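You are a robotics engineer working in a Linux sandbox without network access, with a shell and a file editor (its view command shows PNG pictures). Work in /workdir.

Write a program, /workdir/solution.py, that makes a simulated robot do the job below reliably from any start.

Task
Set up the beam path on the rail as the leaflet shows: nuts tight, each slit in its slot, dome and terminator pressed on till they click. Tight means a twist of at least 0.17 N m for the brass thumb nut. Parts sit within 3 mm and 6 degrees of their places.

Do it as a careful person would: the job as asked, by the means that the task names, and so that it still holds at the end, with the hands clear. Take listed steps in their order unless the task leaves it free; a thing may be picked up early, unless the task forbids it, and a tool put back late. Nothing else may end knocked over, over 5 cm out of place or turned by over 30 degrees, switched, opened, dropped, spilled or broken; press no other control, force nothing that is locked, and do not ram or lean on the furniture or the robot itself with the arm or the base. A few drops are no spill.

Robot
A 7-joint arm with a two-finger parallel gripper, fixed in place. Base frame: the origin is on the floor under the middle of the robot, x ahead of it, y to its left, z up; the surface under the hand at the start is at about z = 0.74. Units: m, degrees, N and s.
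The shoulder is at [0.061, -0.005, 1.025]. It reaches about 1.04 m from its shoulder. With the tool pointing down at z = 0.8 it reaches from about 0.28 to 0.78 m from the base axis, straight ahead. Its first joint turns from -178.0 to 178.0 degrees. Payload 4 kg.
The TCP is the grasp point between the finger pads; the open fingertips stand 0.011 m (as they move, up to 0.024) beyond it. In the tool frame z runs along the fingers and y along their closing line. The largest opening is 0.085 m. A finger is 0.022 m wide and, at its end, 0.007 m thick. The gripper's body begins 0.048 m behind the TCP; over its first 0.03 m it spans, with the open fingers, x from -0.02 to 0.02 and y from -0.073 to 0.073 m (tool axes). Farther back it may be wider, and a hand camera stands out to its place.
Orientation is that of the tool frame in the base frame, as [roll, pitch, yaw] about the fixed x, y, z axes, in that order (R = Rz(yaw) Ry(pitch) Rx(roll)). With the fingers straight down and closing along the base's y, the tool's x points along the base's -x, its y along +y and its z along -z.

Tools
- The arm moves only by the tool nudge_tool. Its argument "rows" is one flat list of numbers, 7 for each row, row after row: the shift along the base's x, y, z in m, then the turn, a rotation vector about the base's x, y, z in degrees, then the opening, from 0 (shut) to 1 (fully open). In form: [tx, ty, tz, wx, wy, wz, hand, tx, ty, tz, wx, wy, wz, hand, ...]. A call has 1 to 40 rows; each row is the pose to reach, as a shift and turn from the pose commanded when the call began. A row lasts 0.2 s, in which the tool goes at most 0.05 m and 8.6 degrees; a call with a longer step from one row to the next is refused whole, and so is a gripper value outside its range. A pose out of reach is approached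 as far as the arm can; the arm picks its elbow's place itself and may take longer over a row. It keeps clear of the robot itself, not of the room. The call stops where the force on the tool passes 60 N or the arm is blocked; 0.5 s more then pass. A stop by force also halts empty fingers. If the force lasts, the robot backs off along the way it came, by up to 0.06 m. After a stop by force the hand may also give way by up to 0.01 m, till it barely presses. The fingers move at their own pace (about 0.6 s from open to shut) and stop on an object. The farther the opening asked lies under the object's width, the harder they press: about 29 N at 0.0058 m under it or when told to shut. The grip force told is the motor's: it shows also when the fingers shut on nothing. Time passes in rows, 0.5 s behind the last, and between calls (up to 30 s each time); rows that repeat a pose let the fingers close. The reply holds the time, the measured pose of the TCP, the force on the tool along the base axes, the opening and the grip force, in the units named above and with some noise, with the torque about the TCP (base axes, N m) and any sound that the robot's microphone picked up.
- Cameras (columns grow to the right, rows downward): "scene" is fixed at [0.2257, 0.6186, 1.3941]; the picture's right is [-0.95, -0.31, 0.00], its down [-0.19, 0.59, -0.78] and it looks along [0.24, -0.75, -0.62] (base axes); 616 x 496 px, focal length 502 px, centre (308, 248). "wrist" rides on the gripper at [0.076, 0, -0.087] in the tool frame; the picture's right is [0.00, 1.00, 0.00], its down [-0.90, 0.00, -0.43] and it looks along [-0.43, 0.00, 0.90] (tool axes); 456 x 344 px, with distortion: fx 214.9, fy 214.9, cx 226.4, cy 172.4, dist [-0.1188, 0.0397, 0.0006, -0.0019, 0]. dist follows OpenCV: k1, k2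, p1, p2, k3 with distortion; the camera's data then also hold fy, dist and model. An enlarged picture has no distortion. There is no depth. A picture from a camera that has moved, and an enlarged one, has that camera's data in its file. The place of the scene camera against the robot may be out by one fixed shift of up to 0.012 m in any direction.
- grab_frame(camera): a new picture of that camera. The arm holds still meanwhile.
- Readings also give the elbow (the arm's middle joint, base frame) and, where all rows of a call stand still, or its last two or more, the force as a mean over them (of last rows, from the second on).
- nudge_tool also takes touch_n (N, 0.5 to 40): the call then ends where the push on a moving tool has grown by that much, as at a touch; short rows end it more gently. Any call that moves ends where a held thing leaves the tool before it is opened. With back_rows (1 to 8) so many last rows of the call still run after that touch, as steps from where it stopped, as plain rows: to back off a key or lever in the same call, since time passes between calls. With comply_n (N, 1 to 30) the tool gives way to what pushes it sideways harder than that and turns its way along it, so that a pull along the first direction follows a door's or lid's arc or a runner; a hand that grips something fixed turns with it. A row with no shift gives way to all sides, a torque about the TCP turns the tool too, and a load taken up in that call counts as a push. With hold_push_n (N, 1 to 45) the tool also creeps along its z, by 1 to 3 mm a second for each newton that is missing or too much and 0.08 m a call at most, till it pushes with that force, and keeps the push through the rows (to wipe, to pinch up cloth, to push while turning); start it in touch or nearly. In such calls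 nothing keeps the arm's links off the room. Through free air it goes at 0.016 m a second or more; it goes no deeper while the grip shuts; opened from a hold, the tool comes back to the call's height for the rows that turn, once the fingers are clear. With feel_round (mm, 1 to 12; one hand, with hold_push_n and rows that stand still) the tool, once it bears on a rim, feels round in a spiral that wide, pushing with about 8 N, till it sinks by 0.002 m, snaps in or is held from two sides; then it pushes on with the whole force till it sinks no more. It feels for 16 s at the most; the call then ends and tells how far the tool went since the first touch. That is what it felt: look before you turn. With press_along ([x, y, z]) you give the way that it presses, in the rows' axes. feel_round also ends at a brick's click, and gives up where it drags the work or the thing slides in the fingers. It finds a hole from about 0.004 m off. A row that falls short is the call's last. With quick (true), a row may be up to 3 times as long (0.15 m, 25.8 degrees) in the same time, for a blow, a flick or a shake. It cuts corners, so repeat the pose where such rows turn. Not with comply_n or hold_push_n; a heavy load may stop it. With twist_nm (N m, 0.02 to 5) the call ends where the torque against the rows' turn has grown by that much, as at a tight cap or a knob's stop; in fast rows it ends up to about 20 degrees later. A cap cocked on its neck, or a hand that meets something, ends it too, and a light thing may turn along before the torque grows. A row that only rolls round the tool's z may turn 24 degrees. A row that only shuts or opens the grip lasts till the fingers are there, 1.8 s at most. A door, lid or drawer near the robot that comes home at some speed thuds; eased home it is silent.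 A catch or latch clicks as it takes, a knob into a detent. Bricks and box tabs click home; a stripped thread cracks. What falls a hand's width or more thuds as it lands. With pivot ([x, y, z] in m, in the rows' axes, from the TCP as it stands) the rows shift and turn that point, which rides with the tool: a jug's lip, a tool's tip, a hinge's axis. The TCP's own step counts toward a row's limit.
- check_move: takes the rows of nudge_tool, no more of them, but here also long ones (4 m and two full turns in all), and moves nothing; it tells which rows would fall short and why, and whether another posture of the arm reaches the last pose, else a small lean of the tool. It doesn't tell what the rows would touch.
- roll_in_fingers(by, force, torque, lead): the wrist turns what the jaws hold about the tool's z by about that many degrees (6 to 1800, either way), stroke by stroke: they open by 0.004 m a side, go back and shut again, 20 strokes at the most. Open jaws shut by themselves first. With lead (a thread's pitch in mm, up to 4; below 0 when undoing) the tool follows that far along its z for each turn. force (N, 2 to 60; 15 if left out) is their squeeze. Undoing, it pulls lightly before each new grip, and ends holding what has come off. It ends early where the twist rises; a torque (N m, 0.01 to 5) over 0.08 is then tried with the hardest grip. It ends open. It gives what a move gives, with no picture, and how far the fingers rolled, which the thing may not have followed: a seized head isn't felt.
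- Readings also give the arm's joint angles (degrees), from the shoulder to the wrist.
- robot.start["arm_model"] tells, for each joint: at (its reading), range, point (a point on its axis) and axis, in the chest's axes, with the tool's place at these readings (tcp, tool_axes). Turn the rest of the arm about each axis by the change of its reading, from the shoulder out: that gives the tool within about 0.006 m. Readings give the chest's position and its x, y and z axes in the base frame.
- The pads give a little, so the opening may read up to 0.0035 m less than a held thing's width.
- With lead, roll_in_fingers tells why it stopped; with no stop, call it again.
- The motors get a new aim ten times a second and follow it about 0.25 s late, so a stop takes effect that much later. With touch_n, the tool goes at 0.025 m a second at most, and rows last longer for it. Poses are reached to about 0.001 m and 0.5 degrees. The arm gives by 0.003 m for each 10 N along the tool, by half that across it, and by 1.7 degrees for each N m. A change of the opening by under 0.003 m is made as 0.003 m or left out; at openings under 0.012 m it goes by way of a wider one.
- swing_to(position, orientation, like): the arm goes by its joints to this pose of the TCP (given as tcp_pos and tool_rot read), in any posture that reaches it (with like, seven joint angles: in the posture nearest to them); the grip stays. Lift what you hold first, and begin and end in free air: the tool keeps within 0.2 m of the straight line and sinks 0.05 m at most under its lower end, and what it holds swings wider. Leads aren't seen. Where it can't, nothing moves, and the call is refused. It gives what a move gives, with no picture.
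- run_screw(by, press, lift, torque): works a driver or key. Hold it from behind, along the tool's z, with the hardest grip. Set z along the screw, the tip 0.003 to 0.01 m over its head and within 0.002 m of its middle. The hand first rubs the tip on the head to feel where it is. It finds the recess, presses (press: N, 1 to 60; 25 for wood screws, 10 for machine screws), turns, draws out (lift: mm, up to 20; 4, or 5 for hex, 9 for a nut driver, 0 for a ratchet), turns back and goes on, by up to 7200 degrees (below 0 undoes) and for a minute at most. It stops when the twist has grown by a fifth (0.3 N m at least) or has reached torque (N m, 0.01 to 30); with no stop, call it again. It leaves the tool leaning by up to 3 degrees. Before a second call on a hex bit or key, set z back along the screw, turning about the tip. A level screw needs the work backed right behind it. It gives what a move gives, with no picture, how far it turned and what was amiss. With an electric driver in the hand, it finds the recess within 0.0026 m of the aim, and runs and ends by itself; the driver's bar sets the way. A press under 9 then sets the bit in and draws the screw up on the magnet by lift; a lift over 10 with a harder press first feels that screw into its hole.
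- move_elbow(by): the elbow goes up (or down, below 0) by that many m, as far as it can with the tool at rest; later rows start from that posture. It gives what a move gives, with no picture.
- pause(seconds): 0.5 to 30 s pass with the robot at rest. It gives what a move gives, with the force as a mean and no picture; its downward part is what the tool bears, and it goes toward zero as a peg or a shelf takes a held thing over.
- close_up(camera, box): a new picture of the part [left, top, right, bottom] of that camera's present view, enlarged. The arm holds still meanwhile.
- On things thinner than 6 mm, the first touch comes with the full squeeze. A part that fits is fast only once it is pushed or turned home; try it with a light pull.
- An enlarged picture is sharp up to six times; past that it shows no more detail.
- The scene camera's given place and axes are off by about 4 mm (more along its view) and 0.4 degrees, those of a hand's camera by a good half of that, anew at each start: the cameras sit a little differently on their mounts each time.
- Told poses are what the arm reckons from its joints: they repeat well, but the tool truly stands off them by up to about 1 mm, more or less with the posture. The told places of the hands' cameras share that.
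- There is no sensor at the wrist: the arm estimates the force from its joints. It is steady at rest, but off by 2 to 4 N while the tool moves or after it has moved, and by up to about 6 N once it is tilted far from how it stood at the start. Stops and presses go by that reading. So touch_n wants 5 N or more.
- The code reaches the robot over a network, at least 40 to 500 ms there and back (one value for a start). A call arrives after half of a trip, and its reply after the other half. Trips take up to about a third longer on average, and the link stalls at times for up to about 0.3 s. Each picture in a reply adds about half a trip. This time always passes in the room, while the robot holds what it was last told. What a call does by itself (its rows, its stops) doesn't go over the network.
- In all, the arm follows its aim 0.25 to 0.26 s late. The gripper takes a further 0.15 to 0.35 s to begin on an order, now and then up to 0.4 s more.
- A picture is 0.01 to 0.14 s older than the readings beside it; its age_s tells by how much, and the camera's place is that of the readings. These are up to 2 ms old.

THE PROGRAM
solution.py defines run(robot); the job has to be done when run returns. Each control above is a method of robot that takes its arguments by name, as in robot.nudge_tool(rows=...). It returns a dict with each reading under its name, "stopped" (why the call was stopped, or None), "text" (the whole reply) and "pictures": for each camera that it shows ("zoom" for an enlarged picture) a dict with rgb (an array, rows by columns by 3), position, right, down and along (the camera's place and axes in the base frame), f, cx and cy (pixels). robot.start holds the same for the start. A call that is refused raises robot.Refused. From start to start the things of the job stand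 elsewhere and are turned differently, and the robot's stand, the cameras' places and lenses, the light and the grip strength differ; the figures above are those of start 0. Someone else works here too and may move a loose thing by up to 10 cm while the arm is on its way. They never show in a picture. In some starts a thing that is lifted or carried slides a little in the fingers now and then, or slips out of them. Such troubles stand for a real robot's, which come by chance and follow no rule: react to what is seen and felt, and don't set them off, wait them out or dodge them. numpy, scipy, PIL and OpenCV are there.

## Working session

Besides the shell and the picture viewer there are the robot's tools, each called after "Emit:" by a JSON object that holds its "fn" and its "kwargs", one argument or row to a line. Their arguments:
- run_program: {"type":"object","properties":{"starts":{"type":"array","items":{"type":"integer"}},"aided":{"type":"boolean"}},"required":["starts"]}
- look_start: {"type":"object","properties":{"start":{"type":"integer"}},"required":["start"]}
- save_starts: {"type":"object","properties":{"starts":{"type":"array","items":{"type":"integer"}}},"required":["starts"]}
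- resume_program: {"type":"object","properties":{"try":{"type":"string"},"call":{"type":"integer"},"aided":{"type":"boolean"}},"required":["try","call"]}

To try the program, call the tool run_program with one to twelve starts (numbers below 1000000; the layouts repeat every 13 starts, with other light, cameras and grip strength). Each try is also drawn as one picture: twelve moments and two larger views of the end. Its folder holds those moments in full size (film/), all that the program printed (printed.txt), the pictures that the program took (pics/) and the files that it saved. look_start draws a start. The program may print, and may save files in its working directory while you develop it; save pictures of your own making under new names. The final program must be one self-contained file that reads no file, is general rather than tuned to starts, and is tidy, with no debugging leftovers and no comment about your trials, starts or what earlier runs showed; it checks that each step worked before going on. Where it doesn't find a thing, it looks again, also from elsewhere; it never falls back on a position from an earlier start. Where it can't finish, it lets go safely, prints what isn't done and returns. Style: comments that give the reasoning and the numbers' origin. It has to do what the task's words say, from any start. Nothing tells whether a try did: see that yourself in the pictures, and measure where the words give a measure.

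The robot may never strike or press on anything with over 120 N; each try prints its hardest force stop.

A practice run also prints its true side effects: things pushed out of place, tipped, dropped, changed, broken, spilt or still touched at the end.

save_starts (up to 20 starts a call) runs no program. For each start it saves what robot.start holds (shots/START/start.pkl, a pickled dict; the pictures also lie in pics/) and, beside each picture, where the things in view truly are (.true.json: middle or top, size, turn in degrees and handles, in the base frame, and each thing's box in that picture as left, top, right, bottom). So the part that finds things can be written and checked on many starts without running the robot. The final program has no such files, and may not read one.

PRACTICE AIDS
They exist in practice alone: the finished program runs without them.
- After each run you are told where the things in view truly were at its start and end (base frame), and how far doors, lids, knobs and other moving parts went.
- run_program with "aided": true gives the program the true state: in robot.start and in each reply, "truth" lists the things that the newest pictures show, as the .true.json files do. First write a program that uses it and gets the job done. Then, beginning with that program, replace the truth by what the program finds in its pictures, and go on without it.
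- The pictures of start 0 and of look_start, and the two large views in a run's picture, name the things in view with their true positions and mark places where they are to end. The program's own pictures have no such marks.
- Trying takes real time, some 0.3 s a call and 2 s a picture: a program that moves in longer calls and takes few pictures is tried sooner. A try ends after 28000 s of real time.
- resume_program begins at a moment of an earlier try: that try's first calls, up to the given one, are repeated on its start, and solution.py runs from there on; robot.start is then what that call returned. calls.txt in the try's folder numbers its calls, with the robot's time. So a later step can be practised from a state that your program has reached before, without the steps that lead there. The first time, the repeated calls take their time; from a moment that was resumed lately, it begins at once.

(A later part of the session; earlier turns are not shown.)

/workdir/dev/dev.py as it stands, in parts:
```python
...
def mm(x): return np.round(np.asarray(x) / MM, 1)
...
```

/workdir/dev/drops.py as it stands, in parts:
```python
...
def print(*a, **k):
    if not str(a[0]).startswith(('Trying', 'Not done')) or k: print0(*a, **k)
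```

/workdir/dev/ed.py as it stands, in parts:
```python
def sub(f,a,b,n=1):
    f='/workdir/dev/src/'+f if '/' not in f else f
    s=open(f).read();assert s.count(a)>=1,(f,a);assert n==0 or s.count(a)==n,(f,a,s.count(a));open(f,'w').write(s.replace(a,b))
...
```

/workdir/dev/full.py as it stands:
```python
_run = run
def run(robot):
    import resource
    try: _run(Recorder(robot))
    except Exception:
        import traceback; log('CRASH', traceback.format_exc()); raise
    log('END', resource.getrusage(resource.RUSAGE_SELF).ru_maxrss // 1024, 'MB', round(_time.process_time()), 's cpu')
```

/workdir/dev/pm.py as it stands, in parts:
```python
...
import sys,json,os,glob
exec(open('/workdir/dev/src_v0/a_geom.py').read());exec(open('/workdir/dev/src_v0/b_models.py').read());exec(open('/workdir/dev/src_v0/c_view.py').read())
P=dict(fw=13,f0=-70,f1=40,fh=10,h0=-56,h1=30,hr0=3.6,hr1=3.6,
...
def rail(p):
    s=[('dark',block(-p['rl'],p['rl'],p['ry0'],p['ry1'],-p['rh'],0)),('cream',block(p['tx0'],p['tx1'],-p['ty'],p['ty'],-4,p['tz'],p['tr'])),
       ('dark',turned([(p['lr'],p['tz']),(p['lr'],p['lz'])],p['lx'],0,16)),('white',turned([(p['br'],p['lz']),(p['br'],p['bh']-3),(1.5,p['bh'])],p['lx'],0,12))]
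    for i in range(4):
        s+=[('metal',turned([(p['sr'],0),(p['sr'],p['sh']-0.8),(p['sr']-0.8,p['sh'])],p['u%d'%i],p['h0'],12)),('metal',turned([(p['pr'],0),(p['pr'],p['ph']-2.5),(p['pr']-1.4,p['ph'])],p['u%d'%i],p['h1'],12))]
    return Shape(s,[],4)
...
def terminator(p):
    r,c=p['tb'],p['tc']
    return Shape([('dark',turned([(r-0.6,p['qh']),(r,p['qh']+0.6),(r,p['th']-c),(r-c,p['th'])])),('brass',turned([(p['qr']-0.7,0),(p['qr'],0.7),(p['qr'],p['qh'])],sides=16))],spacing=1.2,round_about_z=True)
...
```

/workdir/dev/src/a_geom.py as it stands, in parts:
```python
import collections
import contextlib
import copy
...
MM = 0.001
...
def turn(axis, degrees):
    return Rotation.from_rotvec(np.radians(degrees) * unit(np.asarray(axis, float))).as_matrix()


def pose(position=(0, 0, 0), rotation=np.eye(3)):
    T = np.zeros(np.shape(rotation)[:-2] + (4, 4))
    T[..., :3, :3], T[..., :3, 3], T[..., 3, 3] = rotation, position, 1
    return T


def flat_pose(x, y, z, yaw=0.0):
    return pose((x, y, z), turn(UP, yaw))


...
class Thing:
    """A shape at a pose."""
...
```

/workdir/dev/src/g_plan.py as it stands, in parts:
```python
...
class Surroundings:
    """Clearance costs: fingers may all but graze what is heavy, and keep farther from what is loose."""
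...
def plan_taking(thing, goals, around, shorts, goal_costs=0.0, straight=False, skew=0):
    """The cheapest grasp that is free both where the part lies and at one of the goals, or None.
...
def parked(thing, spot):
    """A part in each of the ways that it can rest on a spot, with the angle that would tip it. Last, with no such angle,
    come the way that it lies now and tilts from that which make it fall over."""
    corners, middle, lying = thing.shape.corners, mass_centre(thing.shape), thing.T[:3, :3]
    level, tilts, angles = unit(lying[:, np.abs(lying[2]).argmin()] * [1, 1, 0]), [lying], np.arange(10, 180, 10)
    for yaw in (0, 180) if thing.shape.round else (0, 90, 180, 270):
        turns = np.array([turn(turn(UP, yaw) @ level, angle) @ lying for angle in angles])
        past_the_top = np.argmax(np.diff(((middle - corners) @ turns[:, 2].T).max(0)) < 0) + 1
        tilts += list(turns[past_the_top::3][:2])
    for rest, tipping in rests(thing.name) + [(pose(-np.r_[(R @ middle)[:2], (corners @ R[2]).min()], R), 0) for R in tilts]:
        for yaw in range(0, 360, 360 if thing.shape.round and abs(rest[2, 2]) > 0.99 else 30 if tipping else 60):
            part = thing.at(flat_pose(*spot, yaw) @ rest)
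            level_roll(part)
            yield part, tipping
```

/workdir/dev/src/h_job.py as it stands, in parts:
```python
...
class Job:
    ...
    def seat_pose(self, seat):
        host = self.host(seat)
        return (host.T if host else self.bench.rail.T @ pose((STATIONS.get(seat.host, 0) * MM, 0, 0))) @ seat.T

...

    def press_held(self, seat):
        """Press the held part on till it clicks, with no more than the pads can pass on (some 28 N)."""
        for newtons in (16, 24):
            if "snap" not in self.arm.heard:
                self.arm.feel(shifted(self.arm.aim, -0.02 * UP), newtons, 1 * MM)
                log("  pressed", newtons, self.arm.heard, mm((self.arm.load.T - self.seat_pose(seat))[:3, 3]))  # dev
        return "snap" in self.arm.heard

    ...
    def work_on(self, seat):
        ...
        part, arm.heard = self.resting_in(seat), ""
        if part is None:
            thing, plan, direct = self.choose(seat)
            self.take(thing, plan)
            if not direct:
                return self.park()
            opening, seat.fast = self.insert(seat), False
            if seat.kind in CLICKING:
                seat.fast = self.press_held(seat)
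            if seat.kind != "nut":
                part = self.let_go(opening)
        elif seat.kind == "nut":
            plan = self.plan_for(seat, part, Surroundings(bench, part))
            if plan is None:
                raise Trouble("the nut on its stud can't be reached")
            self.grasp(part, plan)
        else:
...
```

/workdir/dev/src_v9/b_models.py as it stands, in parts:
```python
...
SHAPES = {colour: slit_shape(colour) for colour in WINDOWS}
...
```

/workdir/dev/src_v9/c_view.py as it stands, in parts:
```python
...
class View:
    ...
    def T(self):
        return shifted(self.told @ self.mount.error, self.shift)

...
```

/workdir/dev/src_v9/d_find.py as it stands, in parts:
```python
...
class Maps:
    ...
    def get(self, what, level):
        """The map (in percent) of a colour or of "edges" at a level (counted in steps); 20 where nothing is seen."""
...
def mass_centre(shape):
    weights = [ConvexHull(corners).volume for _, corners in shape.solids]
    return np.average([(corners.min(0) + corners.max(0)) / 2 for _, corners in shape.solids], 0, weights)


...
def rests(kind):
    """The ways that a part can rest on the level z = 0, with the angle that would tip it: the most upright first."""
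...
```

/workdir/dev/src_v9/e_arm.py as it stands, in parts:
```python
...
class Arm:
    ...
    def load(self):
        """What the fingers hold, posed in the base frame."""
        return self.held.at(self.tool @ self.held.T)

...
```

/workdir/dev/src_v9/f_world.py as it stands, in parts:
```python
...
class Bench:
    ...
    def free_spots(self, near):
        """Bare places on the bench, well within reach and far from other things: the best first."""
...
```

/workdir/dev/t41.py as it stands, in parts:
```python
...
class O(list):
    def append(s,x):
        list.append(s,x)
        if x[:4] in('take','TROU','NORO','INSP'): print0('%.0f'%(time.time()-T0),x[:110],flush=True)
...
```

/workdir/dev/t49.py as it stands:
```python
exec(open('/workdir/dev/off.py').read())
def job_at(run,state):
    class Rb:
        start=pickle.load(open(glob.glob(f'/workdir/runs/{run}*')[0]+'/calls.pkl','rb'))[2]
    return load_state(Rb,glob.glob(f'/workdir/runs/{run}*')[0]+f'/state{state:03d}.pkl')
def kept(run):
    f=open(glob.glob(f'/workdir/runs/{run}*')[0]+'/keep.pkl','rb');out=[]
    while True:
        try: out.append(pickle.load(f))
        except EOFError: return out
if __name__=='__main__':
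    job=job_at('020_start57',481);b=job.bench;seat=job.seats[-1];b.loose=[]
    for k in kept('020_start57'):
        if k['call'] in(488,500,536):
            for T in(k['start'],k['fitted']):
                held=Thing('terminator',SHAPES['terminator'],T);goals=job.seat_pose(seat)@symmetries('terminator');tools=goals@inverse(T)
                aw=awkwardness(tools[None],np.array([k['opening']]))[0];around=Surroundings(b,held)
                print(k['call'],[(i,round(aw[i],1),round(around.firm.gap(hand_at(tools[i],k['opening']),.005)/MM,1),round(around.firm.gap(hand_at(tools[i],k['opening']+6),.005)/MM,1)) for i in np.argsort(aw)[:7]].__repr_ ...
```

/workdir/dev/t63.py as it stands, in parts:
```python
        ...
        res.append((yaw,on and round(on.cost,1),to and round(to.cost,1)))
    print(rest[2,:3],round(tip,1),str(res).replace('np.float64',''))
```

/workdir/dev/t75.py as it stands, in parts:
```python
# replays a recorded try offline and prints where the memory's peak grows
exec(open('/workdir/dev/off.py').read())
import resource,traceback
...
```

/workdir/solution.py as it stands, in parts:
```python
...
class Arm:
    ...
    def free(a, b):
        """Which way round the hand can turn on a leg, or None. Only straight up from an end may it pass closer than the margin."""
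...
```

```bash
cd /workdir && cat dev/src/d_find.py
```

```text
# ------------------------------------------------------------------ finding the small parts

# The colour that gives each kind of part away; the slits are named after theirs.
MARK = {"nut": "brass", "powder": "pink", "dome": "amber", "terminator": "dark"}


def level_picture(view, image, xs, ys, z):
    """An image of the view, redrawn as a map of the level z (rows along y, columns along x)."""
    T = view.T
    K = np.array([[view.f, 0, view.c[0]], [0, view.f, view.c[1]], [0, 0, 1]])
    grid = np.c_[[xs[1] - xs[0], 0, 0], [0, ys[1] - ys[0], 0], np.array([xs[0], ys[0], z]) - T[:3, 3]]
    H = K @ T[:3, :3].T @ grid
    level = cv2.warpPerspective(image, H, (len(xs), len(ys)), flags=cv2.INTER_LINEAR | cv2.WARP_INVERSE_MAP)
    level[H[2, 0] * np.arange(len(xs)) + H[2, 1] * np.arange(len(ys))[:, None] + H[2, 2] < 0.02] = 0
    return level


def by_station(views):
    groups = {}
    for view in views:
        groups.setdefault(id(view.shift), []).append(view)
    return list(groups.values())


class Votes:
    """A grid of points over the table, each with how well the stations agree on its colour."""

    def __init__(self, views, low, high, step=2.5 * MM):
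        self.stations, self.step = by_station(views), step
        self.xs, self.ys = (np.arange(low[i], high[i], step) for i in (0, 1))
        self.zs = np.arange(low[2], high[2], 2 * step)
        self.points = np.stack(np.meshgrid(self.zs, self.ys, self.xs, indexing="ij")[::-1], -1)
        self.seen_by = self._sum("clear")

    def _sum(self, colour):
        return np.array([sum(np.max([level_picture(v, v.colour(colour), self.xs, self.ys, z) for v in group], 0)
                             for group in self.stations) for z in self.zs])

    def peaks(self, colour, known):
        """The separate spots of a colour that lie in none of the known things, the best first."""
        # Squaring favours what all stations agree on over the streak that one leaves along its rays.
        votes = (self._sum(colour) / np.maximum(self.seen_by, 2)) ** 2
        for thing in known:
            near = (votes > 0.02) & (np.linalg.norm(self.points - thing.centre, axis=-1) < thing.shape.radius + 0.004)
            votes[near] *= thing.distance(self.points[near]) > 1.5 * MM
        blobs = ndimage.gaussian_filter(votes, (0.8, 1.6, 1.6), mode="constant")
        if colour in ("dark", "white"):     # the floor and the leaflet have these too, but in sheets
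            blobs -= 1.2 * ndimage.gaussian_filter(votes, (0.8, 6, 6), mode="nearest")
        while blobs.max() > 0.04:
            spot = self.points.reshape(-1, 3)[blobs.argmax()]
            near = np.nonzero(np.linalg.norm(self.points - spot, axis=-1) < 0.025)
            points = self.points[near]
            blobs[near] *= np.linalg.norm(points - spot, axis=1) > 0.017
            for _ in range(3):
                spot = np.average(points, 0, votes[near] * (np.linalg.norm(points - spot, axis=1) < 0.014) + 1e-9)
            yield spot


def directions(count):
    """Evenly spread unit vectors, from straight up to straight down."""
    z = np.linspace(1, -1, count)
    a = np.arange(count) * np.pi * (3 - 5 ** 0.5)
    return np.c_[np.sqrt(1 - z * z) * np.cos(a), np.sqrt(1 - z * z) * np.sin(a), z]


@functools.cache
def symmetries(kind):
    """The turns after which a part looks, and fits, the same."""
    count = 24 if SHAPES[kind].round else 2 if kind in WINDOWS else 1
    return np.array([flat_pose(0, 0, 0, 360 * k / count) for k in range(count)])


@functools.cache
def attitudes(kind):
    """All the ways that a part may lie, some 15 degrees apart."""
    rolls = [turn(UP, a) for a in range(0, 360 // len(symmetries(kind)), 15)]
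    return np.array([rotation_between(UP, d) @ roll for d in directions(180) for roll in rolls])


def closest_views(views, point, radius):
    """From each station the picture that shows the most round a point; the sharper one if several do."""
    best = []
    for group in by_station(views):
        def merit(view):
            room = np.minimum(view.project(point), view.size - view.project(point)).min() * view.pixel_size(point)
            return min(room, radius) - view.pixel_size(point)
        view = max(group, key=merit)
        if view.inside(view.project(point)):
            best.append(view)
    return best


def shares_shown(thing, views):
    """For each station, the most of a thing that lies in one picture, clear of the hand."""
    corners = apply(thing.T, thing.shape.corners)
    return np.array([max(np.mean(v.inside(v.project(corners), 0) & v.clear[v.cells(v.project(corners))]) for v in group)
                     for group in by_station(views)])


def colour_match(thing, views, others):
    """How well the colours of a thing's surface show in the pictures."""
    shape, got, asked = thing.shape, 0.0, 1e-6
    for colour in set(shape.skin_colours):
        index = np.flatnonzero(shape.skin_colours == colour)
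        stride = 1 + len(index) // 80
        points, normals = apply(thing.T, shape.skin[index[::stride]]), shape.skin_normals[index[::stride]] @ thing.T[:3, :3].T
        for view in views:
            pixels = view.project(points)
            weight = np.maximum(np.sum(normals * unit(view.eye - points), 1), 0) * stride * (0.15 if colour == "grey" else 1)
            weight *= view.clear[view.cells(pixels)] & view.inside(pixels, 0) & ~hidden_by(others, points, view.eye, 0.5 * MM)
            got, asked = got + weight @ view.colour_map(colour)[view.cells(pixels)] / 255, asked + weight.sum()
    return got / asked


def clearance(shape, poses, others):
    """How far (m) each pose stays off the table and other things; below 0, how deep it lies in them."""
    points = apply_each(poses, shape.feelers).reshape(-1, 3)
    gaps = [points[:, 2] - TABLE] + [other.shape.gaps(other.local(points), 5 * MM) for other in others]
    return np.min(gaps, 0).reshape(len(poses), -1).min(1)


def neighbours_of(thing, others):
    return [o for o in others if o is not thing and o.distance(thing.centre[None])[0] < thing.shape.radius + 0.06]


def likeness(thing, views, others):
    """0 to 1: how well edges and colours together bear a pose out."""
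    others = neighbours_of(thing, others)
    support, length = edge_support(thing, views, others, 0.45 * MM)
    # A large part could swallow a small one without any of its own feelers meeting it.
    sunk = min([0, clearance(thing.shape, thing.T[None], others)[0]]
               + [thing.shape.gaps(thing.local(apply(o.T, o.shape.feelers)), 0).min() + MM for o in others if o.shape.radius < 0.1])
    usual = {"screen": 0.75, "detector": 0.87}.get(thing.name, 1)       # dark, rounded edges show less well than the others'
    return float(support / usual * colour_match(thing, views, others) * length / (length + 30) * np.exp(-(sunk / 0.005) ** 2))


def drawn(weights, count):
    """Indices of so many samples, drawn evenly by their weights, and the weight that each stands for."""
    total = np.cumsum(weights)
    return np.searchsorted(total, (np.arange(count) + 0.5) / count * total[-1]), total[-1] / count


ASPECTS = directions(300)


@functools.cache
def aspects(shape):
    """What shows from each of the ASPECTS: edge samples and their length (mm), surface samples and their area."""
    rows = []
    for way in ASPECTS:
        eye = shape.centre + 0.25 * way
        edges, _ = shape.visible_edges(eye)
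        points, across = shape.points[edges] / MM, np.cross(shape.tangents[edges], way)
        length, across = shape.length[edges] * np.linalg.norm(across, axis=1) + 1e-6, unit(across)
        # Edges that fall together in the picture share the credit for the one line that shows there.
        aside, along = (points @ axes.T - np.sum(points * axes, 1) for axes in (across, np.cross(across, way)))
        crowd = np.sum(np.exp(-aside ** 2 / 1.5) * np.maximum(1 - np.abs(along) / length, 0) * (across @ across.T) ** 8, 1)
        some, length = drawn(length / np.maximum(crowd, 1), 72)
        rows.append((edges[some], length, *drawn(np.maximum(shape.skin_normals @ way, 0) * shape.skin_areas * ~shape.hides(shape.skin, eye), 48)))
    return [np.array(column) for column in zip(*rows)]


class Sight:
    """One view's say on many poses of a shape round a spot, with the known things in the way."""

    def __init__(self, shape, view, spot, others):
        self.shape, self.view, self.scale = shape, view, view.pixel_size(spot)
        colours, self.colour_of = np.unique(shape.skin_colours, return_inverse=True)
        self.colour_maps, self.plain = np.array([view.colour_map(colour) for colour in colours]), np.isin(shape.skin_colours, ("grey", "bright"))
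        self.depth, step = np.full(view.clear.shape, 9.0, np.float32), math.ceil(MM / self.scale)
        low, high = (np.clip(view.project(spot) + side * 1.8 * shape.radius / self.scale, 0, view.size).astype(int) for side in (-1, 1))
        pixels = np.stack(np.meshgrid(*(np.arange(a, b, step) + (step - 1) / 2 for a, b in zip(low, high))), -1)
        rays, part = view.rays(pixels.reshape(-1, 2)), self.depth[low[1]:high[1], low[0]:high[0]]
        for other in others:
            depth = (other.cast(view.eye, rays) * (rays @ view.T[:3, 2]) + 2 * MM).reshape(pixels.shape[:2])
            np.minimum(part, depth.repeat(step, 0).repeat(step, 1)[:part.shape[0], :part.shape[1]], out=part)
        self.depth *= cv2.erode(np.uint8(view.clear), np.ones((5, 5), np.uint8), borderValue=0)

    def _looked_up(self, points):
        cells = self.view.cells(points[..., :2] / points[..., 2:] * self.view.f + self.view.c)
        return cells, points[..., 2] < self.depth[cells]

    def merit(self, poses, blur):
        """The mm of edge that show, less a toll on all that should; 3 mm² of the right colour count as one more."""
        shape, poses = self.shape, inverse(self.view.T) @ poses
        nearest = np.argmin((apply_each(poses, shape.centre[None]) @ poses[:, :3, :3])[:, 0] @ ASPECTS.T, 1)
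        edges, length, skin, area = (column[nearest] for column in aspects(shape))
        points, tangents = apply_each(poses, shape.points[edges]), shape.tangents[edges] @ poses[:, :3, :3].transpose(0, 2, 1)
        cells, shown = self._looked_up(points)
        ways = way_of(tangents[..., :2] - points[..., :2] * tangents[..., 2:] / points[..., 2:])
        merit = length * np.sum(shown * (self.view.edge_maps(blur * MM / self.scale)[(ways, *cells)] / 100 - 0.15), 1)
        cells, shown = self._looked_up(apply_each(poses, shape.skin[skin]))
        fits = self.colour_maps[(self.colour_of[skin], *cells)] / 255
        fits = np.where(self.plain[skin], (fits - 1) / 2, fits - 0.5)       # grey is everywhere, so it earns nothing
        return merit + 0.3 * area * np.sum(shown * fits, 1) * (not self.plain.all())     # bare metal has only its edges to go by


def mark_of(kind):
    """The middle of a part's telling colour."""
    return SHAPES[kind].skin[SHAPES[kind].skin_colours == MARK.get(kind, kind)].mean(0)


def distinct(poses, scores, kind, most, degrees):
    """The best of the poses that differ by some degrees, or by as much in their place."""
    kept, least, shape = [], math.cos(math.radians(degrees)), SHAPES[kind]
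    middles = apply_each(poses, shape.centre[None])[:, 0]
    for k in np.argsort(-scores):
        same = (poses[kept, :3, 2] @ poses[k, :3, 2] > least) & ((poses[kept, :3, 0] @ (poses[k] @ symmetries(kind))[:, :3, 0].T).max(1) > least)
        if not (same & (np.linalg.norm(middles[kept] - middles[k], axis=1) < math.radians(degrees) * shape.radius)).any():
            kept.append(k)
            if len(kept) == most:
                break
    return poses[kept]


def best_pose(kind, spot, views, others, guesses=(), vague=False):
    """The part whose telling colour lies at a spot, or whose middle lies vaguely there, in its likeliest pose."""
    shape = SHAPES[kind]
    mark, views = shape.centre if vague else mark_of(kind), closest_views(views, spot, max(shape.radius, 0.03))
    others = [o for o in others if o.distance(spot[None])[0] < shape.radius + 0.055]
    sights = [Sight(shape, view, spot, others) for view in views]
    resting = np.array([flat_pose(0, 0, TABLE, yaw) @ rest for rest, _ in rests(kind) for yaw in range(0, 360, 10)])
    ups = (resting[::36, None] @ symmetries(kind))[..., 2, :3].reshape(-1, 3)        # which way is up in a part that rests

    def merit(poses, blur):
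        """Beside what the pictures say: a part neither sinks into things nor floats, and mostly lies on one of its faces."""
        if len(poses) > 4000:
            return np.r_[merit(poses[:4000], blur), merit(poses[4000:], blur)]
        gap, up = clearance(shape, poses, others) / MM, poses[:, 2, :3]
        tipped = np.degrees(np.abs(np.arcsin(up[:, 2:].clip(-1, 1)) - np.arcsin(ups[:, 2].clip(-1, 1))) if shape.round
                            else np.arccos((up @ ups.T).clip(-1, 1))).min(1)
        return (sum(sight.merit(poses, blur) for sight in sights) * 3 / max(len(sights), 1)
                - 12 / blur * np.maximum(-gap - 0.7, 0) - 6 * np.clip(gap - 1, 0, 4) + 15 / (1 + (tipped / 4) ** 2))

    # The spot's height is its least certain side, so resting poses are also tried on the table, behind it from each view.
    R = np.concatenate([attitudes(kind), resting[:, :3, :3]])
    poses, marks = [pose(spot - R @ mark, R), np.reshape(guesses, (-1, 4, 4))], apply_each(resting, mark[None])[:, 0]
    for view in views:
        poses.append(pose(view.on_level(view.project(spot), marks[:, 2:]) - marks, np.tile(np.eye(3), (len(marks), 1, 1))) @ resting)
    poses, scatter = np.concatenate(poses), Tether(Thing(kind, shape, np.eye(4)), 1.5, min(6, 0.19 / shape.radius), pose(mark)).scatter
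    if vague:
        rng, coarse = np.random.default_rng(0), max(shape.radius / 0.016, 1.6)
        poses = poses[rng.integers(len(poses), size=round(8e5 * shape.radius))]
        poses[:, :3, 3] += rng.normal(size=(len(poses), 3)) * 0.17 * shape.radius
        poses = distinct(poses, merit(poses, 1.5 * coarse), kind, 150, 12)
        poses, _ = climb(merit, poses, scatter, [(size * coarse, coarse) for size in (0.8, 0.6, 0.4, 0.4)])
    stages = (1, 1.6), (1, 1.6), (0.7, 1.6), (0.7, 0.8), (0.5, 0.8), (0.5, 0.8), (0.35, 0.8), (0.3, 0.5), (0.2, 0.5)
    poses, scores = climb(merit, distinct(poses, merit(poses, 2.5), kind, 20, 20), scatter, stages)
    found = [Thing(kind, shape, T) for T in distinct(poses, scores, kind, 4, 10)]
    for thing in found:
        fit([Tether(thing, 1, 4)], views, (0.8, 0.5), others, most=200)
    thing = found[merit(np.array([thing.T for thing in found]), 0.5).argmax()]
    fit([Tether(thing, 1, 4)], views, (0.6, 0.4), others)
    thing.likeness = likeness(thing, views, others)
    return thing


# ------------------------------------------------------------------ finding what stands upright

class Maps:
    """The pictures redrawn as maps of levels over the table, in which templates are slid about."""

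    def __init__(self, views, low, high, step):
        self.stations, self.step = by_station(views), step
        self.xs, self.ys = (np.arange(low[i], high[i], step) for i in (0, 1))
        self.smooth, self.maps = {}, {}
        self.ground = np.stack(np.broadcast_arrays(self.xs, self.ys[:, None], TABLE), -1)
        self.allowed = np.ones(self.ground.shape[:2], bool)         # where a thing may be

    def _drawn(self, group, image_of, z):
        """One station's pictures on one level, and where they show anything."""
        drawn, shown = 0, np.zeros((len(self.ys), len(self.xs)), np.float32)
        for view in sorted(group, key=lambda v: v.f):
            clear = level_picture(view, view.colour("clear"), self.xs, self.ys, z) > 0.99
            level = level_picture(view, image_of(view), self.xs, self.ys, z)
            drawn, shown = np.where(clear.reshape(clear.shape + (1,) * (level.ndim - 2)), level, drawn), np.maximum(shown, clear)
        return drawn, cv2.erode(shown, np.ones((3, 3)))

    def _smooth(self, view):
        if view not in self.smooth:
            sigma = max(0.35 * self.step * view.f / (view.eye[2] - TABLE), 0.3)
            self.smooth[view] = cv2.GaussianBlur(view.rgb.astype(np.float32), (0, 0), sigma)
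        return self.smooth[view]

    def _edges(self, level):
        strength, shares, _ = edge_ways(*(cv2.Sobel(level, cv2.CV_32F, *d, scale=0.125) for d in ((1, 0), (0, 1))))
        return saturate(strength / 1.5) * np.array(shares)

    def get(self, what, level):
        """The map (in percent) of a colour or of "edges" at a level (counted in steps); 20 where nothing is seen."""
        if (what, level) not in self.maps:
            total, count = 0.2 * 0.1, 0.1
            for group in self.stations:
                image_of = self._smooth if what == "edges" else lambda view: view.colour(what)
                drawn, shown = self._drawn(group, image_of, TABLE + level * self.step)
                total, count = total + shown * (self._edges(drawn) if what == "edges" else drawn), count + shown
            self.maps[what, level] = np.uint8(100 * total / count + 0.5)
        return self.maps[what, level]

    def search(self, shape, z, others, facing):
        """The three best poses of a shape standing clear of others at height z, by its level edges and its top's colours.
        If it is known to be facing the robot, its x points away from there."""
        eye = shape.centre + [0, 0, 5.0]
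        edges, _ = shape.visible_edges(eye)
        edges = edges[np.abs(shape.tangents[edges, 2]) < 0.9]
        rng = np.random.default_rng(0)
        edges = rng.choice(edges, min(110, len(edges)), False, shape.length[edges] / shape.length[edges].sum())
        top = np.flatnonzero((shape.skin_normals[:, 2] > 0.4) & ~shape.hides(shape.skin, eye))
        top = rng.choice(top, min(50, len(top)), False)
        points = np.vstack([shape.points[edges], shape.skin[top]])
        levels = np.round((points[:, 2] + z - TABLE) / self.step).astype(int)
        pad = int(np.abs(points).max() * 1.5 / self.step) + 2
        kinds = ["edges"] * len(edges) + list(shape.skin_colours[top])
        maps = {key: np.pad(m, [(0, 0)] * (m.ndim - 2) + [(pad, pad)] * 2, constant_values=20)
                for key in set(zip(kinds, levels)) for m in [self.get(*key)]}
        rows, columns = len(self.ys), len(self.xs)
        best, best_yaw = np.zeros((rows, columns), np.float32), np.zeros((rows, columns))
        for yaw in np.linspace(0, 360, int(np.clip(4.5 * shape.radius / self.step, 60, 150)), endpoint=False):
            offsets = np.round(points @ turn(UP, yaw).T / self.step).astype(int) + pad
            ways = way_of(shape.tangents[edges] @ turn(UP, yaw).T)
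            sums = np.zeros((2, rows, columns), np.uint16)
            for k, (i, j, _) in enumerate(offsets):
                layer = maps[kinds[k], levels[k]]
                sums[int(k >= len(edges))] += (layer[ways[k]] if k < len(edges) else layer)[j:j + rows, i:i + columns]
            score = sums[0] / np.float32(len(edges)) * (sums[1] / np.float32(len(top)) + 10)
            if facing:
                score *= np.abs(wrapped(np.degrees(np.arctan2(self.ys[:, None], self.xs)) - yaw)) < 75
            best_yaw[score > best] = yaw
            best = np.maximum(best, score)
        peaks = np.argwhere((best == cv2.dilate(best, np.ones((7, 7)))) & self.allowed)
        peaks = sorted(peaks, key=lambda peak: -best[tuple(peak)])[:40]
        poses = np.array([flat_pose(self.xs[i], self.ys[j], z, best_yaw[j, i]) for j, i in peaks])
        return poses[clearance(shape, poses, others) > -2.2 * self.step][:3] if peaks else []


def find_upright(kind, maps, views, heights, others, tilt=0.01, rest=np.eye(4), model=None):
    """A thing at its likeliest places, the best first, standing (or lying as rest says) at one of these heights."""
    model = model or SHAPES[kind]
    shape, results = Shape.joined([(model, rest)]), []
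    facing = kind in ("leaflet", "mat")     # their writing is meant to be read from the robot's side
    for z in heights:
        for T in maps.search(shape, z, others, facing):
            for flip in (0,) if model.round or facing else (0, 180):        # outlines are often alike after half a turn
                thing = Thing(kind, model, T @ pose(shape.centre) @ flat_pose(0, 0, 0, flip) @ pose(-shape.centre) @ rest)
                near = closest_views(views, thing.centre, shape.radius) or views
                fit([Tether(thing, (10, 10, tilt), (tilt, tilt, 5))], near, np.array([1.5, 1, 0.6, 0.4]) * maps.step / MM, others, most=250)
                thing.likeness = likeness(thing, near, others)
                results.append(thing)
    for thing in sorted(results, key=lambda thing: -thing.likeness)[:2]:        # a fit may have settled one edge off
        near, give = closest_views(views, thing.centre, shape.radius) or views, 0.7 * maps.step / MM
        other = thing.at(thing.T)
        refit(Tether(other, (give, give, tilt), (tilt, tilt, 1)), near, others, 250, 0.6 * give)
        other.likeness = likeness(other, near, others)
        results.append(other)
    return sorted(results, key=lambda thing: -thing.likeness) or [Thing(kind, model, np.eye(4))]


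def find_by_outline(kind, maps, views, others, guesses, hints, rating):
    """The best-rated part standing on the bench, a tray or the rail; or else fallen over there; or else leaning
    on something, near some hints or where it half fitted."""
    def polished(thing):
        near = closest_views(views, thing.centre, thing.shape.radius) or views
        fit([Tether(thing, 2, 3)], near, (1.2, 0.8, 0.6, 0.45), others)
        thing.likeness = likeness(thing, near, others)
        log("    outline", kind, thing.T[2, :3], thing.likeness, rating(thing), thing.centre)  # dev
        return thing

    found, seeds, enough = [], [], 0.5 if kind in STATIONS or kind == "screen" else 0.6
    for rest in [np.eye(4)] + [rest for rest, _ in rests(kind) if rest[2, 2] < 0.99]:
        fits = find_upright(kind, maps, views, TABLE + np.array([8, 0, RAIL_HEIGHT]) * MM, others, 3, rest)
        found += fits
        if rating(polished(max(fits, key=rating))) > enough:
            break
    for spot in hints + [t.centre for t in sorted(filter(rating, found), key=rating, reverse=True)]:
        if len(seeds) == 4 + len(hints) or max(map(rating, found)) > enough:
            break
        if all(np.linalg.norm(spot - seed) > 0.35 * SHAPES[kind].radius for seed in seeds):
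            seeds.append(spot)
            found.append(best_pose(kind, spot, views, others, vague=True))
            log("    leaning", kind, found[-1].likeness, rating(found[-1]), found[-1].centre, found[-1].T[2, :3])  # dev
    best = max(found, key=rating)           # a carrier looks much the same with its foot the other way round
    return max([best] + [polished(best.at(T)) for T in [best.T @ flat_pose(0, 0, 0, 180)] + guesses], key=rating)


def mass_centre(shape):
    weights = [ConvexHull(corners).volume for _, corners in shape.solids]
    return np.average([(corners.min(0) + corners.max(0)) / 2 for _, corners in shape.solids], 0, weights)


@functools.cache
def rests(kind):
    """The ways that a part can rest on the level z = 0, with the angle that would tip it: the most upright first."""
    shape, middle, found = SHAPES[kind], mass_centre(SHAPES[kind]), {}
    for plane in np.unique(ConvexHull(shape.corners).equations.round(5), axis=0):
        R = rotation_between(plane[:3], -UP)
        corners = (shape.corners - middle) @ R.T
        height = -corners[:, 2].min()
        face = corners[corners[:, 2] < 0.05 * MM - height, :2]
        margin = -ConvexHull(face, qhull_options="QJ").equations[:, 2].max() if len(face) > 2 else 0
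        way = tuple(np.round([plane[2]] if shape.round else [plane[2], *np.abs(plane[:2])] if kind in WINDOWS else plane[:3], 1))
        if margin > 0.04 * height and way not in found:
            found[way] = pose(height * UP - R @ middle, R), np.degrees(np.arctan2(margin, height))
    return sorted(found.values(), key=lambda rest: -rest[0][2, 2])
```

```bash
cd /workdir && export OMP_NUM_THREADS=1 OPENBLAS_NUM_THREADS=1 && python3 - <<'E'
exec(open('/workdir/dev/off.py').read())
sh=SHAPES['stage'];m=mass_centre(sh);print(m/MM)
for r,t in rests('stage'): print(r[2,:3].round(2),round(t,1))
R0=rests('stage')[-1][0][:3,:3]
for s in(1,-1):
    print([(a,round(((m-sh.corners)@(R0@turn((s,0,0),a))[2]).max()/MM,1)) for a in range(0,181,10)].__repr__().replace('np.float64',''))
E
```

```text
[ 0.     2.27  12.558]
[0. 0. 1.] 46.0
[0.88 0.   0.48] 15.3
[-0.88  0.    0.48] 15.3
[-0.   -1.   -0.03] 6.5
[-0. -0. -1.] 52.4
[(0, (16.4)), (10, (23.7)), (20, (32.3)), (30, (39.8)), (40, (46.2)), (50, (51.1)), (60, (54.5)), (70, (56.3)), (80, (56.3)), (90, (55.2)), (100, (56.6)), (110, (56.2)), (120, (54.1)), (130, (50.4)), (140, (45.1)), (150, (38.5)), (160, (30.7)), (170, (22.0)), (180, (12.6))]
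[(0, (16.4)), (10, (20.7)), (20, (24.3)), (30, (32.2)), (40, (43.0)), (50, (52.4)), (60, (60.3)), (70, (66.4)), (80, (70.4)), (90, (72.3)), (100, (73.4)), (110, (72.2)), (120, (68.9)), (130, (63.4)), (140, (56.1)), (150, (47.0)), (160, (36.5)), (170, (24.9)), (180, (12.6))]
```

```bash
cd /workdir && ls shots | tr '\n' ' '; python3 - <<'E'
import glob,json
seen={}
for d in sorted(glob.glob('shots/*'),key=lambda d:int(d.split('/')[1])):
    s=int(d.split('/')[1])
    for f in glob.glob(d+'/**/*.true.json',recursive=True):
        j=json.load(open(f)); j=j if isinstance(j,list) else j.get('things',j)
        for t in j:
            seen.setdefault(s%13,{}).setdefault(t['name'],set()).add(round((t.get('middle') or t.get('top'))[2],3))
for L in sorted(seen): print(L,{k.split()[0]+k.split()[1][:2]:sorted(v) for k,v in seen[L].items() if any(w in k for w in('holder','stage','detector','screen','powder','dome','termin'))})
E
```

```text
0 1 10 11 12 13 14 15 16 17 18 19 2 20 21 22 23 24 25 3 4 5 6 7 8 9 Traceback (most recent call last):
  File "<stdin>", line 8, in <module>
TypeError: 'NoneType' object is not subscriptable
```

```bash
cd /workdir && python3 - <<'E'
import glob,json
seen={}
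for d in sorted(glob.glob('shots/*'),key=lambda d:int(d.split('/')[1])):
    s=int(d.split('/')[1])
    for f in glob.glob(d+'/**/*.true.json',recursive=True):
        j=json.load(open(f)); j=j if isinstance(j,list) else j.get('things',j)
        for t in j:
            p=next((v for k,v in t.items() if isinstance(v,list) and len(v)==3 and k!='size'),None)
            if p: seen.setdefault(s%13,{}).setdefault(t['name'],set()).add(round(p[2],3))
for L in sorted(seen): print(L,{k.split()[0]+k.split()[1][:2]:sorted(v) for k,v in seen[L].items() if any(w in k for w in('holder','stage','detector','screen','powder','dome','termin'))})
E
```

```text
0 {'silversl': [0.772], 'samplest': [0.762], 'tealsl': [0.772], 'stripde': [0.783], 'brasssc': [0.774], 'pinkpo': [0.751]}
1 {'silversl': [0.772], 'samplest': [0.762], 'tealsl': [0.772], 'stripde': [0.783], 'brasssc': [0.774], 'pinkpo': [0.747]}
2 {'silversl': [0.772], 'samplest': [0.762], 'tealsl': [0.772], 'stripde': [0.783], 'brasssc': [0.774], 'pinkpo': [0.755]}
3 {'silversl': [0.772], 'samplest': [0.762], 'tealsl': [0.772], 'stripde': [0.783], 'brasssc': [0.774], 'pinkpo': [0.747]}
4 {'silversl': [0.772], 'samplest': [0.762], 'tealsl': [0.772], 'stripde': [0.783], 'brasssc': [0.774], 'pinkpo': [0.747]}
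5 {'silversl': [0.772], 'samplest': [0.761], 'tealsl': [0.772], 'stripde': [0.783], 'brasssc': [0.774], 'pinkpo': [0.755]}
6 {'silversl': [0.772], 'samplest': [0.754], 'tealsl': [0.772], 'stripde': [0.783], 'brasssc': [0.774], 'pinkpo': [0.755]}
7 {'silversl': [0.772], 'samplest': [0.762], 'tealsl': [0.772], 'stripde': [0.783], 'brasssc': [0.774], 'pinkpo': [0.755]}
8 {'silversl': [0.772], 'samplest': [0.762], 'tealsl': [0.772], 'stripde': [0.783], 'brasssc': [0.774], 'pinkpo': [0.755]}
9 {'silversl': [0.772], 'samplest': [0.762], 'tealsl': [0.772], 'stripde': [0.783], 'brasssc': [0.774], 'pinkpo': [0.747]}
10 {'silversl': [0.772], 'samplest': [0.762], 'tealsl': [0.772], 'stripde': [0.783], 'brasssc': [0.774], 'pinkpo': [0.755]}
11 {'silversl': [0.772], 'samplest': [0.762], 'tealsl': [0.772], 'stripde': [0.783], 'brasssc': [0.774], 'pinkpo': [0.747]}
12 {'silversl': [0.772], 'samplest': [0.762], 'tealsl': [0.772], 'stripde': [0.783], 'brasssc': [0.774], 'pinkpo': [0.755]}
```

```bash
cd /workdir && export OMP_NUM_THREADS=1 OPENBLAS_NUM_THREADS=1 && cat > dev/t76.py <<'E'
__name__='x';exec(open('/workdir/dev/t49.py').read())
run='023_start10';states=sorted(int(f[-7:-4]) for f in glob.glob(f'/workdir/runs/{run}*/state*.pkl'))
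for st in states:
    job=job_at(run,st);seat=next(s for s in job.seats if s.part is None)
    if seat.kind=='stage': break
b=job.bench;b.loose=[t for t in b.loose if t.name!='stage'];sh=SHAPES['stage'];m=mass_centre(sh);rest=rests('stage')[-1][0]
spots=list(itertools.islice(b.free_spots(b.rail.centre),2));print(spots)
for yaw in range(0,360,30):
    t=Thing('stage',sh,flat_pose(*spots[0],yaw)@rest);out=[]
    for axis,a,shorts in (((1,0,0),110,(0,1.5,4)),((1,0,0),120,(0,1.5,4)),((0,1,0),60,(0,1.5,4)),((0,1,0),60,(0,4,10,15)),((0,1,0),70,(0,4,10,15))):
        goals=[]
        for s in ((1,-1) if axis[1] else (1,)):
            R=rest[:3,:3]@turn(axis,s*a);r=pose(-np.r_[(R@m)[:2],(sh.corners@R[2]).min()],R)
            goals+=[flat_pose(*sp,y)@r for sp in spots for y in range(0,360,30)]
        p=plan_taking(t,np.array(goals),Surroundings(b,t),shorts);out.append(p and round(p.cost,1))
    print(yaw,out,flush=True)
E
timeout 550 python3 dev/t76.py
```

```text
[array([ 0.336, -0.186,  0.74 ]), array([ 0.354, -0.078,  0.74 ])]
0 [None, None, np.float64(10.5), np.float64(9.5), None]
30 [None, None, np.float64(10.6), np.float64(9.5), None]
60 [None, None, np.float64(10.6), np.float64(9.6), None]
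90 [None, None, np.float64(10.6), np.float64(9.6), None]
120 [None, None, np.float64(10.6), np.float64(9.6), None]
150 [None, None, np.float64(10.6), np.float64(9.6), None]
180 [None, None, np.float64(10.6), np.float64(9.6), None]
210 [None, None, np.float64(10.6), np.float64(9.6), None]
240 [None, None, np.float64(10.5), np.float64(9.5), None]
270 [None, None, np.float64(10.5), np.float64(9.5), None]
300 [None, None, np.float64(10.5), np.float64(9.5), None]
330 [None, None, np.float64(10.5), np.float64(9.5), None]
```

```bash
cd /workdir && export OMP_NUM_THREADS=1 OPENBLAS_NUM_THREADS=1 && python3 - <<'E'
exec(open('/workdir/dev/ed.py').read())
sub('g_plan.py','[lying], np.arange(10, 180, 10)','[lying], np.arange(2, 180, 2)')
sub('g_plan.py','''        past_the_top = np.argmax(np.diff(((middle - corners) @ turns[:, 2].T).max(0)) < 0) + 1
        tilts += list(turns[past_the_top::3][:2])
''','''        top = np.argmax(np.diff(((middle - corners) @ turns[:, 2].T).max(0)) < 0)
        tilts += list(turns[top + 3::15][:2])       # 6 and 36 degrees past the tipping point
''')
E
(FROM=1 REP=2 timeout 570 python3 dev/t68.py 023_start10 nut,dome,terminator,screen > /tmp/a.txt 2>&1 &) ; FROM=1 REP=3 timeout 570 python3 dev/t68.py 023_start10 stage,red,orange > /tmp/b.txt 2>&1; sleep 3; cat /tmp/a.txt /tmp/b.txt | cut -c1-250
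```

```text
nut [0.71 0.07 0.71] 4 ['6 2', '7 3'] 3s 206 MB
nut [1.  0.1 0. ] 6 ['10 5', '10 5'] 3s 206 MB
nut [-0. -0. -1.] 64 ['31 38 9 5', '31 38 9 5'] 7s 207 MB
dome [1.  0.1 0. ] 6 ['9', '11 8'] 13s 207 MB
dome [ 0.14  0.01 -0.99] 4 ['15 8', '14 8'] 12s 207 MB
terminator [0.99 0.13 0.  ] 7 ['10 7', '8'] 0s 207 MB
terminator [-0. -0. -1.] 28 ['19 7', '19 7'] 8s 210 MB
screen [-0. -1.  0.] 14 ['31 35 fell51 3', '31 35 fell51 3'] 38s 210 MB
screen [1.   0.06 0.  ] 59 ['17 4', '30 34 16 4'] 57s 210 MB
screen [-1.    0.06  0.  ] 59 ['16 4', '17 4'] 19s 210 MB
screen [-0.    0.02 -1.  ] 11 ['33 37 fell75 3', '33 37 fell75 3'] 39s 210 MB
stage [0.88 0.   0.48] 15 ['8', '10', '9'] 0s 101 MB
stage [-0.88  0.    0.48] 15 ['7', '8', '12'] 0s 101 MB
stage [-0.   -1.   -0.03] 7 ['30 fell71 2', '8 2', '9 2'] 12s 114 MB
stage [-0. -0. -1.] 52 ['31 34 36 fell166 40 fell104 43 fell56 7', '31 35 36 fell108 43 43 fell56 7', '30 34 36 fell179 43 43 fell146 43 fell56 7'] 70s 114 MB
red [1.   0.   0.08] 57 ['9', '13 8', '12 9'] 9s 115 MB
red [-0.    1.    0.01] 11 ['30 10', '19 2', '30 15 2'] 19s 127 MB
red [-0. -0. -1.] 10 ['21 9', '33 36 fell48 9', '19 9'] 12s 133 MB
orange [-0.    1.    0.01] 25 ['8 1', '25 7 1', '18 7'] 16s 133 MB
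orange [1. 0. 0.] 62 ['9 7', '7', '9'] 0s 133 MB
orange [-0. -0. -1.] 16 ['29 25 29 19 9', '15 7', '15 7'] 15s 133 MB
```

```bash
cd /workdir && python3 - <<'E'
exec(open('/workdir/dev/ed.py').read())
sub('a_geom.py','import collections\n','''"""Sets up the beam path on the rail, in the order of the leaflet: the four carriers, their nuts, the eight
slits, the powder mount, the dome, the scatter screen and the terminator.

There is no depth camera, so every thing has a solid model, whose edges and colours are fitted to wrist
pictures taken from several sides. The same models tell which grasps and ways are free. Each part is looked at
again just before it is taken, in the fingers, and in its seat, and it is lowered by touch. What lies so that it
can't go straight in is set down and taken anew; what slips or is moved is looked for again. At the end the
whole rail is checked, and whatever is not done is printed.

Poses are 4 x 4 matrices in the base frame, in metres. Models, openings and clearances are in millimetres.
"""
import collections
''')
E
python3 dev/build.py final; python3 - <<'E'
import ast,re,collections
s=open('/workdir/solution.py').read();t=ast.parse(s)
names=collections.Counter(n.id for n in ast.walk(t) if isinstance(n,ast.Name) and isinstance(n.ctx,ast.Load))+collections.Counter(n.attr for n in ast.walk(t) if isinstance(n,ast.Attribute) and isinstance(n.ctx,ast.Load))
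for n in ast.walk(t):
    if isinstance(n,(ast.FunctionDef,ast.ClassDef)) and not names[n.name] and not n.name.startswith('__'): print('unused def',n.name)
    if isinstance(n,ast.Attribute) and isinstance(n.ctx,ast.Store) and not names[n.attr]: print('unused attr',n.attr,n.lineno)
    if isinstance(n,ast.FunctionDef):
        loads={x.id for x in ast.walk(n) if isinstance(x,ast.Name) and isinstance(x.ctx,ast.Load)}
        for x in ast.walk(n):
            if isinstance(x,ast.Name) and isinstance(x.ctx,ast.Store) and x.id not in loads and x.id!='_': print('unused local',n.name,x.id,x.lineno)
        for a in n.args.args:
            if a.arg not in loads and a.arg!='self': print('unused arg',n.name,a.arg)
for n in t.body:
    if isinstance(n,ast.Assign):
        for x in ast.walk(n):
            if isinstance(x,ast.Name) and isinstance(x.ctx,ast.Store) and not names[x.id]: print('unused const',x.id)
print('dev words',re.findall(r'\b(?:log|snap|keep|mm|save_state)\(',s))
print('longest',sorted(map(len,s.splitlines()))[-5:],sum(len(l)>140 for l in s.splitlines()))
E
python3 -m pyflakes solution.py 2>&1 | head; python3 dev/build.py dev dev/full.py; export OMP_NUM_THREADS=1 OPENBLAS_NUM_THREADS=1; head -c 600 dev/dry.py
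```

```text
2616 lines
unused local fit shift 804
unused local fit shift 805
unused def run
unused arg press_held seat
dev words []
longest [147, 148, 149, 153, 163] 15
python3.13: No module named pyflakes
2734 lines
# dry run of the planning on a perfect robot
__name__='x';exec(open('/workdir/dev/t33.py').read())
import types
snap=keep=save_state=lambda *a:None
OUT=[];log=lambda *a:OUT.append(' '.join(('%.3g'%x if isinstance(x,float) else str(x)) for x in a))
def layout(L):
    ns=[m for m in BENCH if m[:3]=='L%02d'%L];_,V,W,fx=load_bench(ns[-1]);s=stock(ns[-1])
    if not W:
        for k,c,yaw,tilt in truth(L):
            if k in LARGE: s.append(Thing(k,SHAPES[k],flat_pose(*c,yaw)@pose(-SHAPES[k].centre)));s[-1].likeness=.6
        fx[3].T=fx[1].T@flat_pose(.28,.28,0,0)
    return fx,s
class Fake:
    
```

```bash
cd /workdir && python3 - <<'E'
exec(open('/workdir/dev/ed.py').read())
sub('h_job.py','def press_held(self, seat):','def press_held(self):')
sub('h_job.py','self.press_held(seat)','self.press_held()')
sub('h_job.py',', mm((self.arm.load.T - self.seat_pose(seat))[:3, 3]))  # dev',', self.arm.load.T[2, 3])  # dev')
E
python3 dev/build.py dev dev/full.py
```

```text
2734 lines
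```

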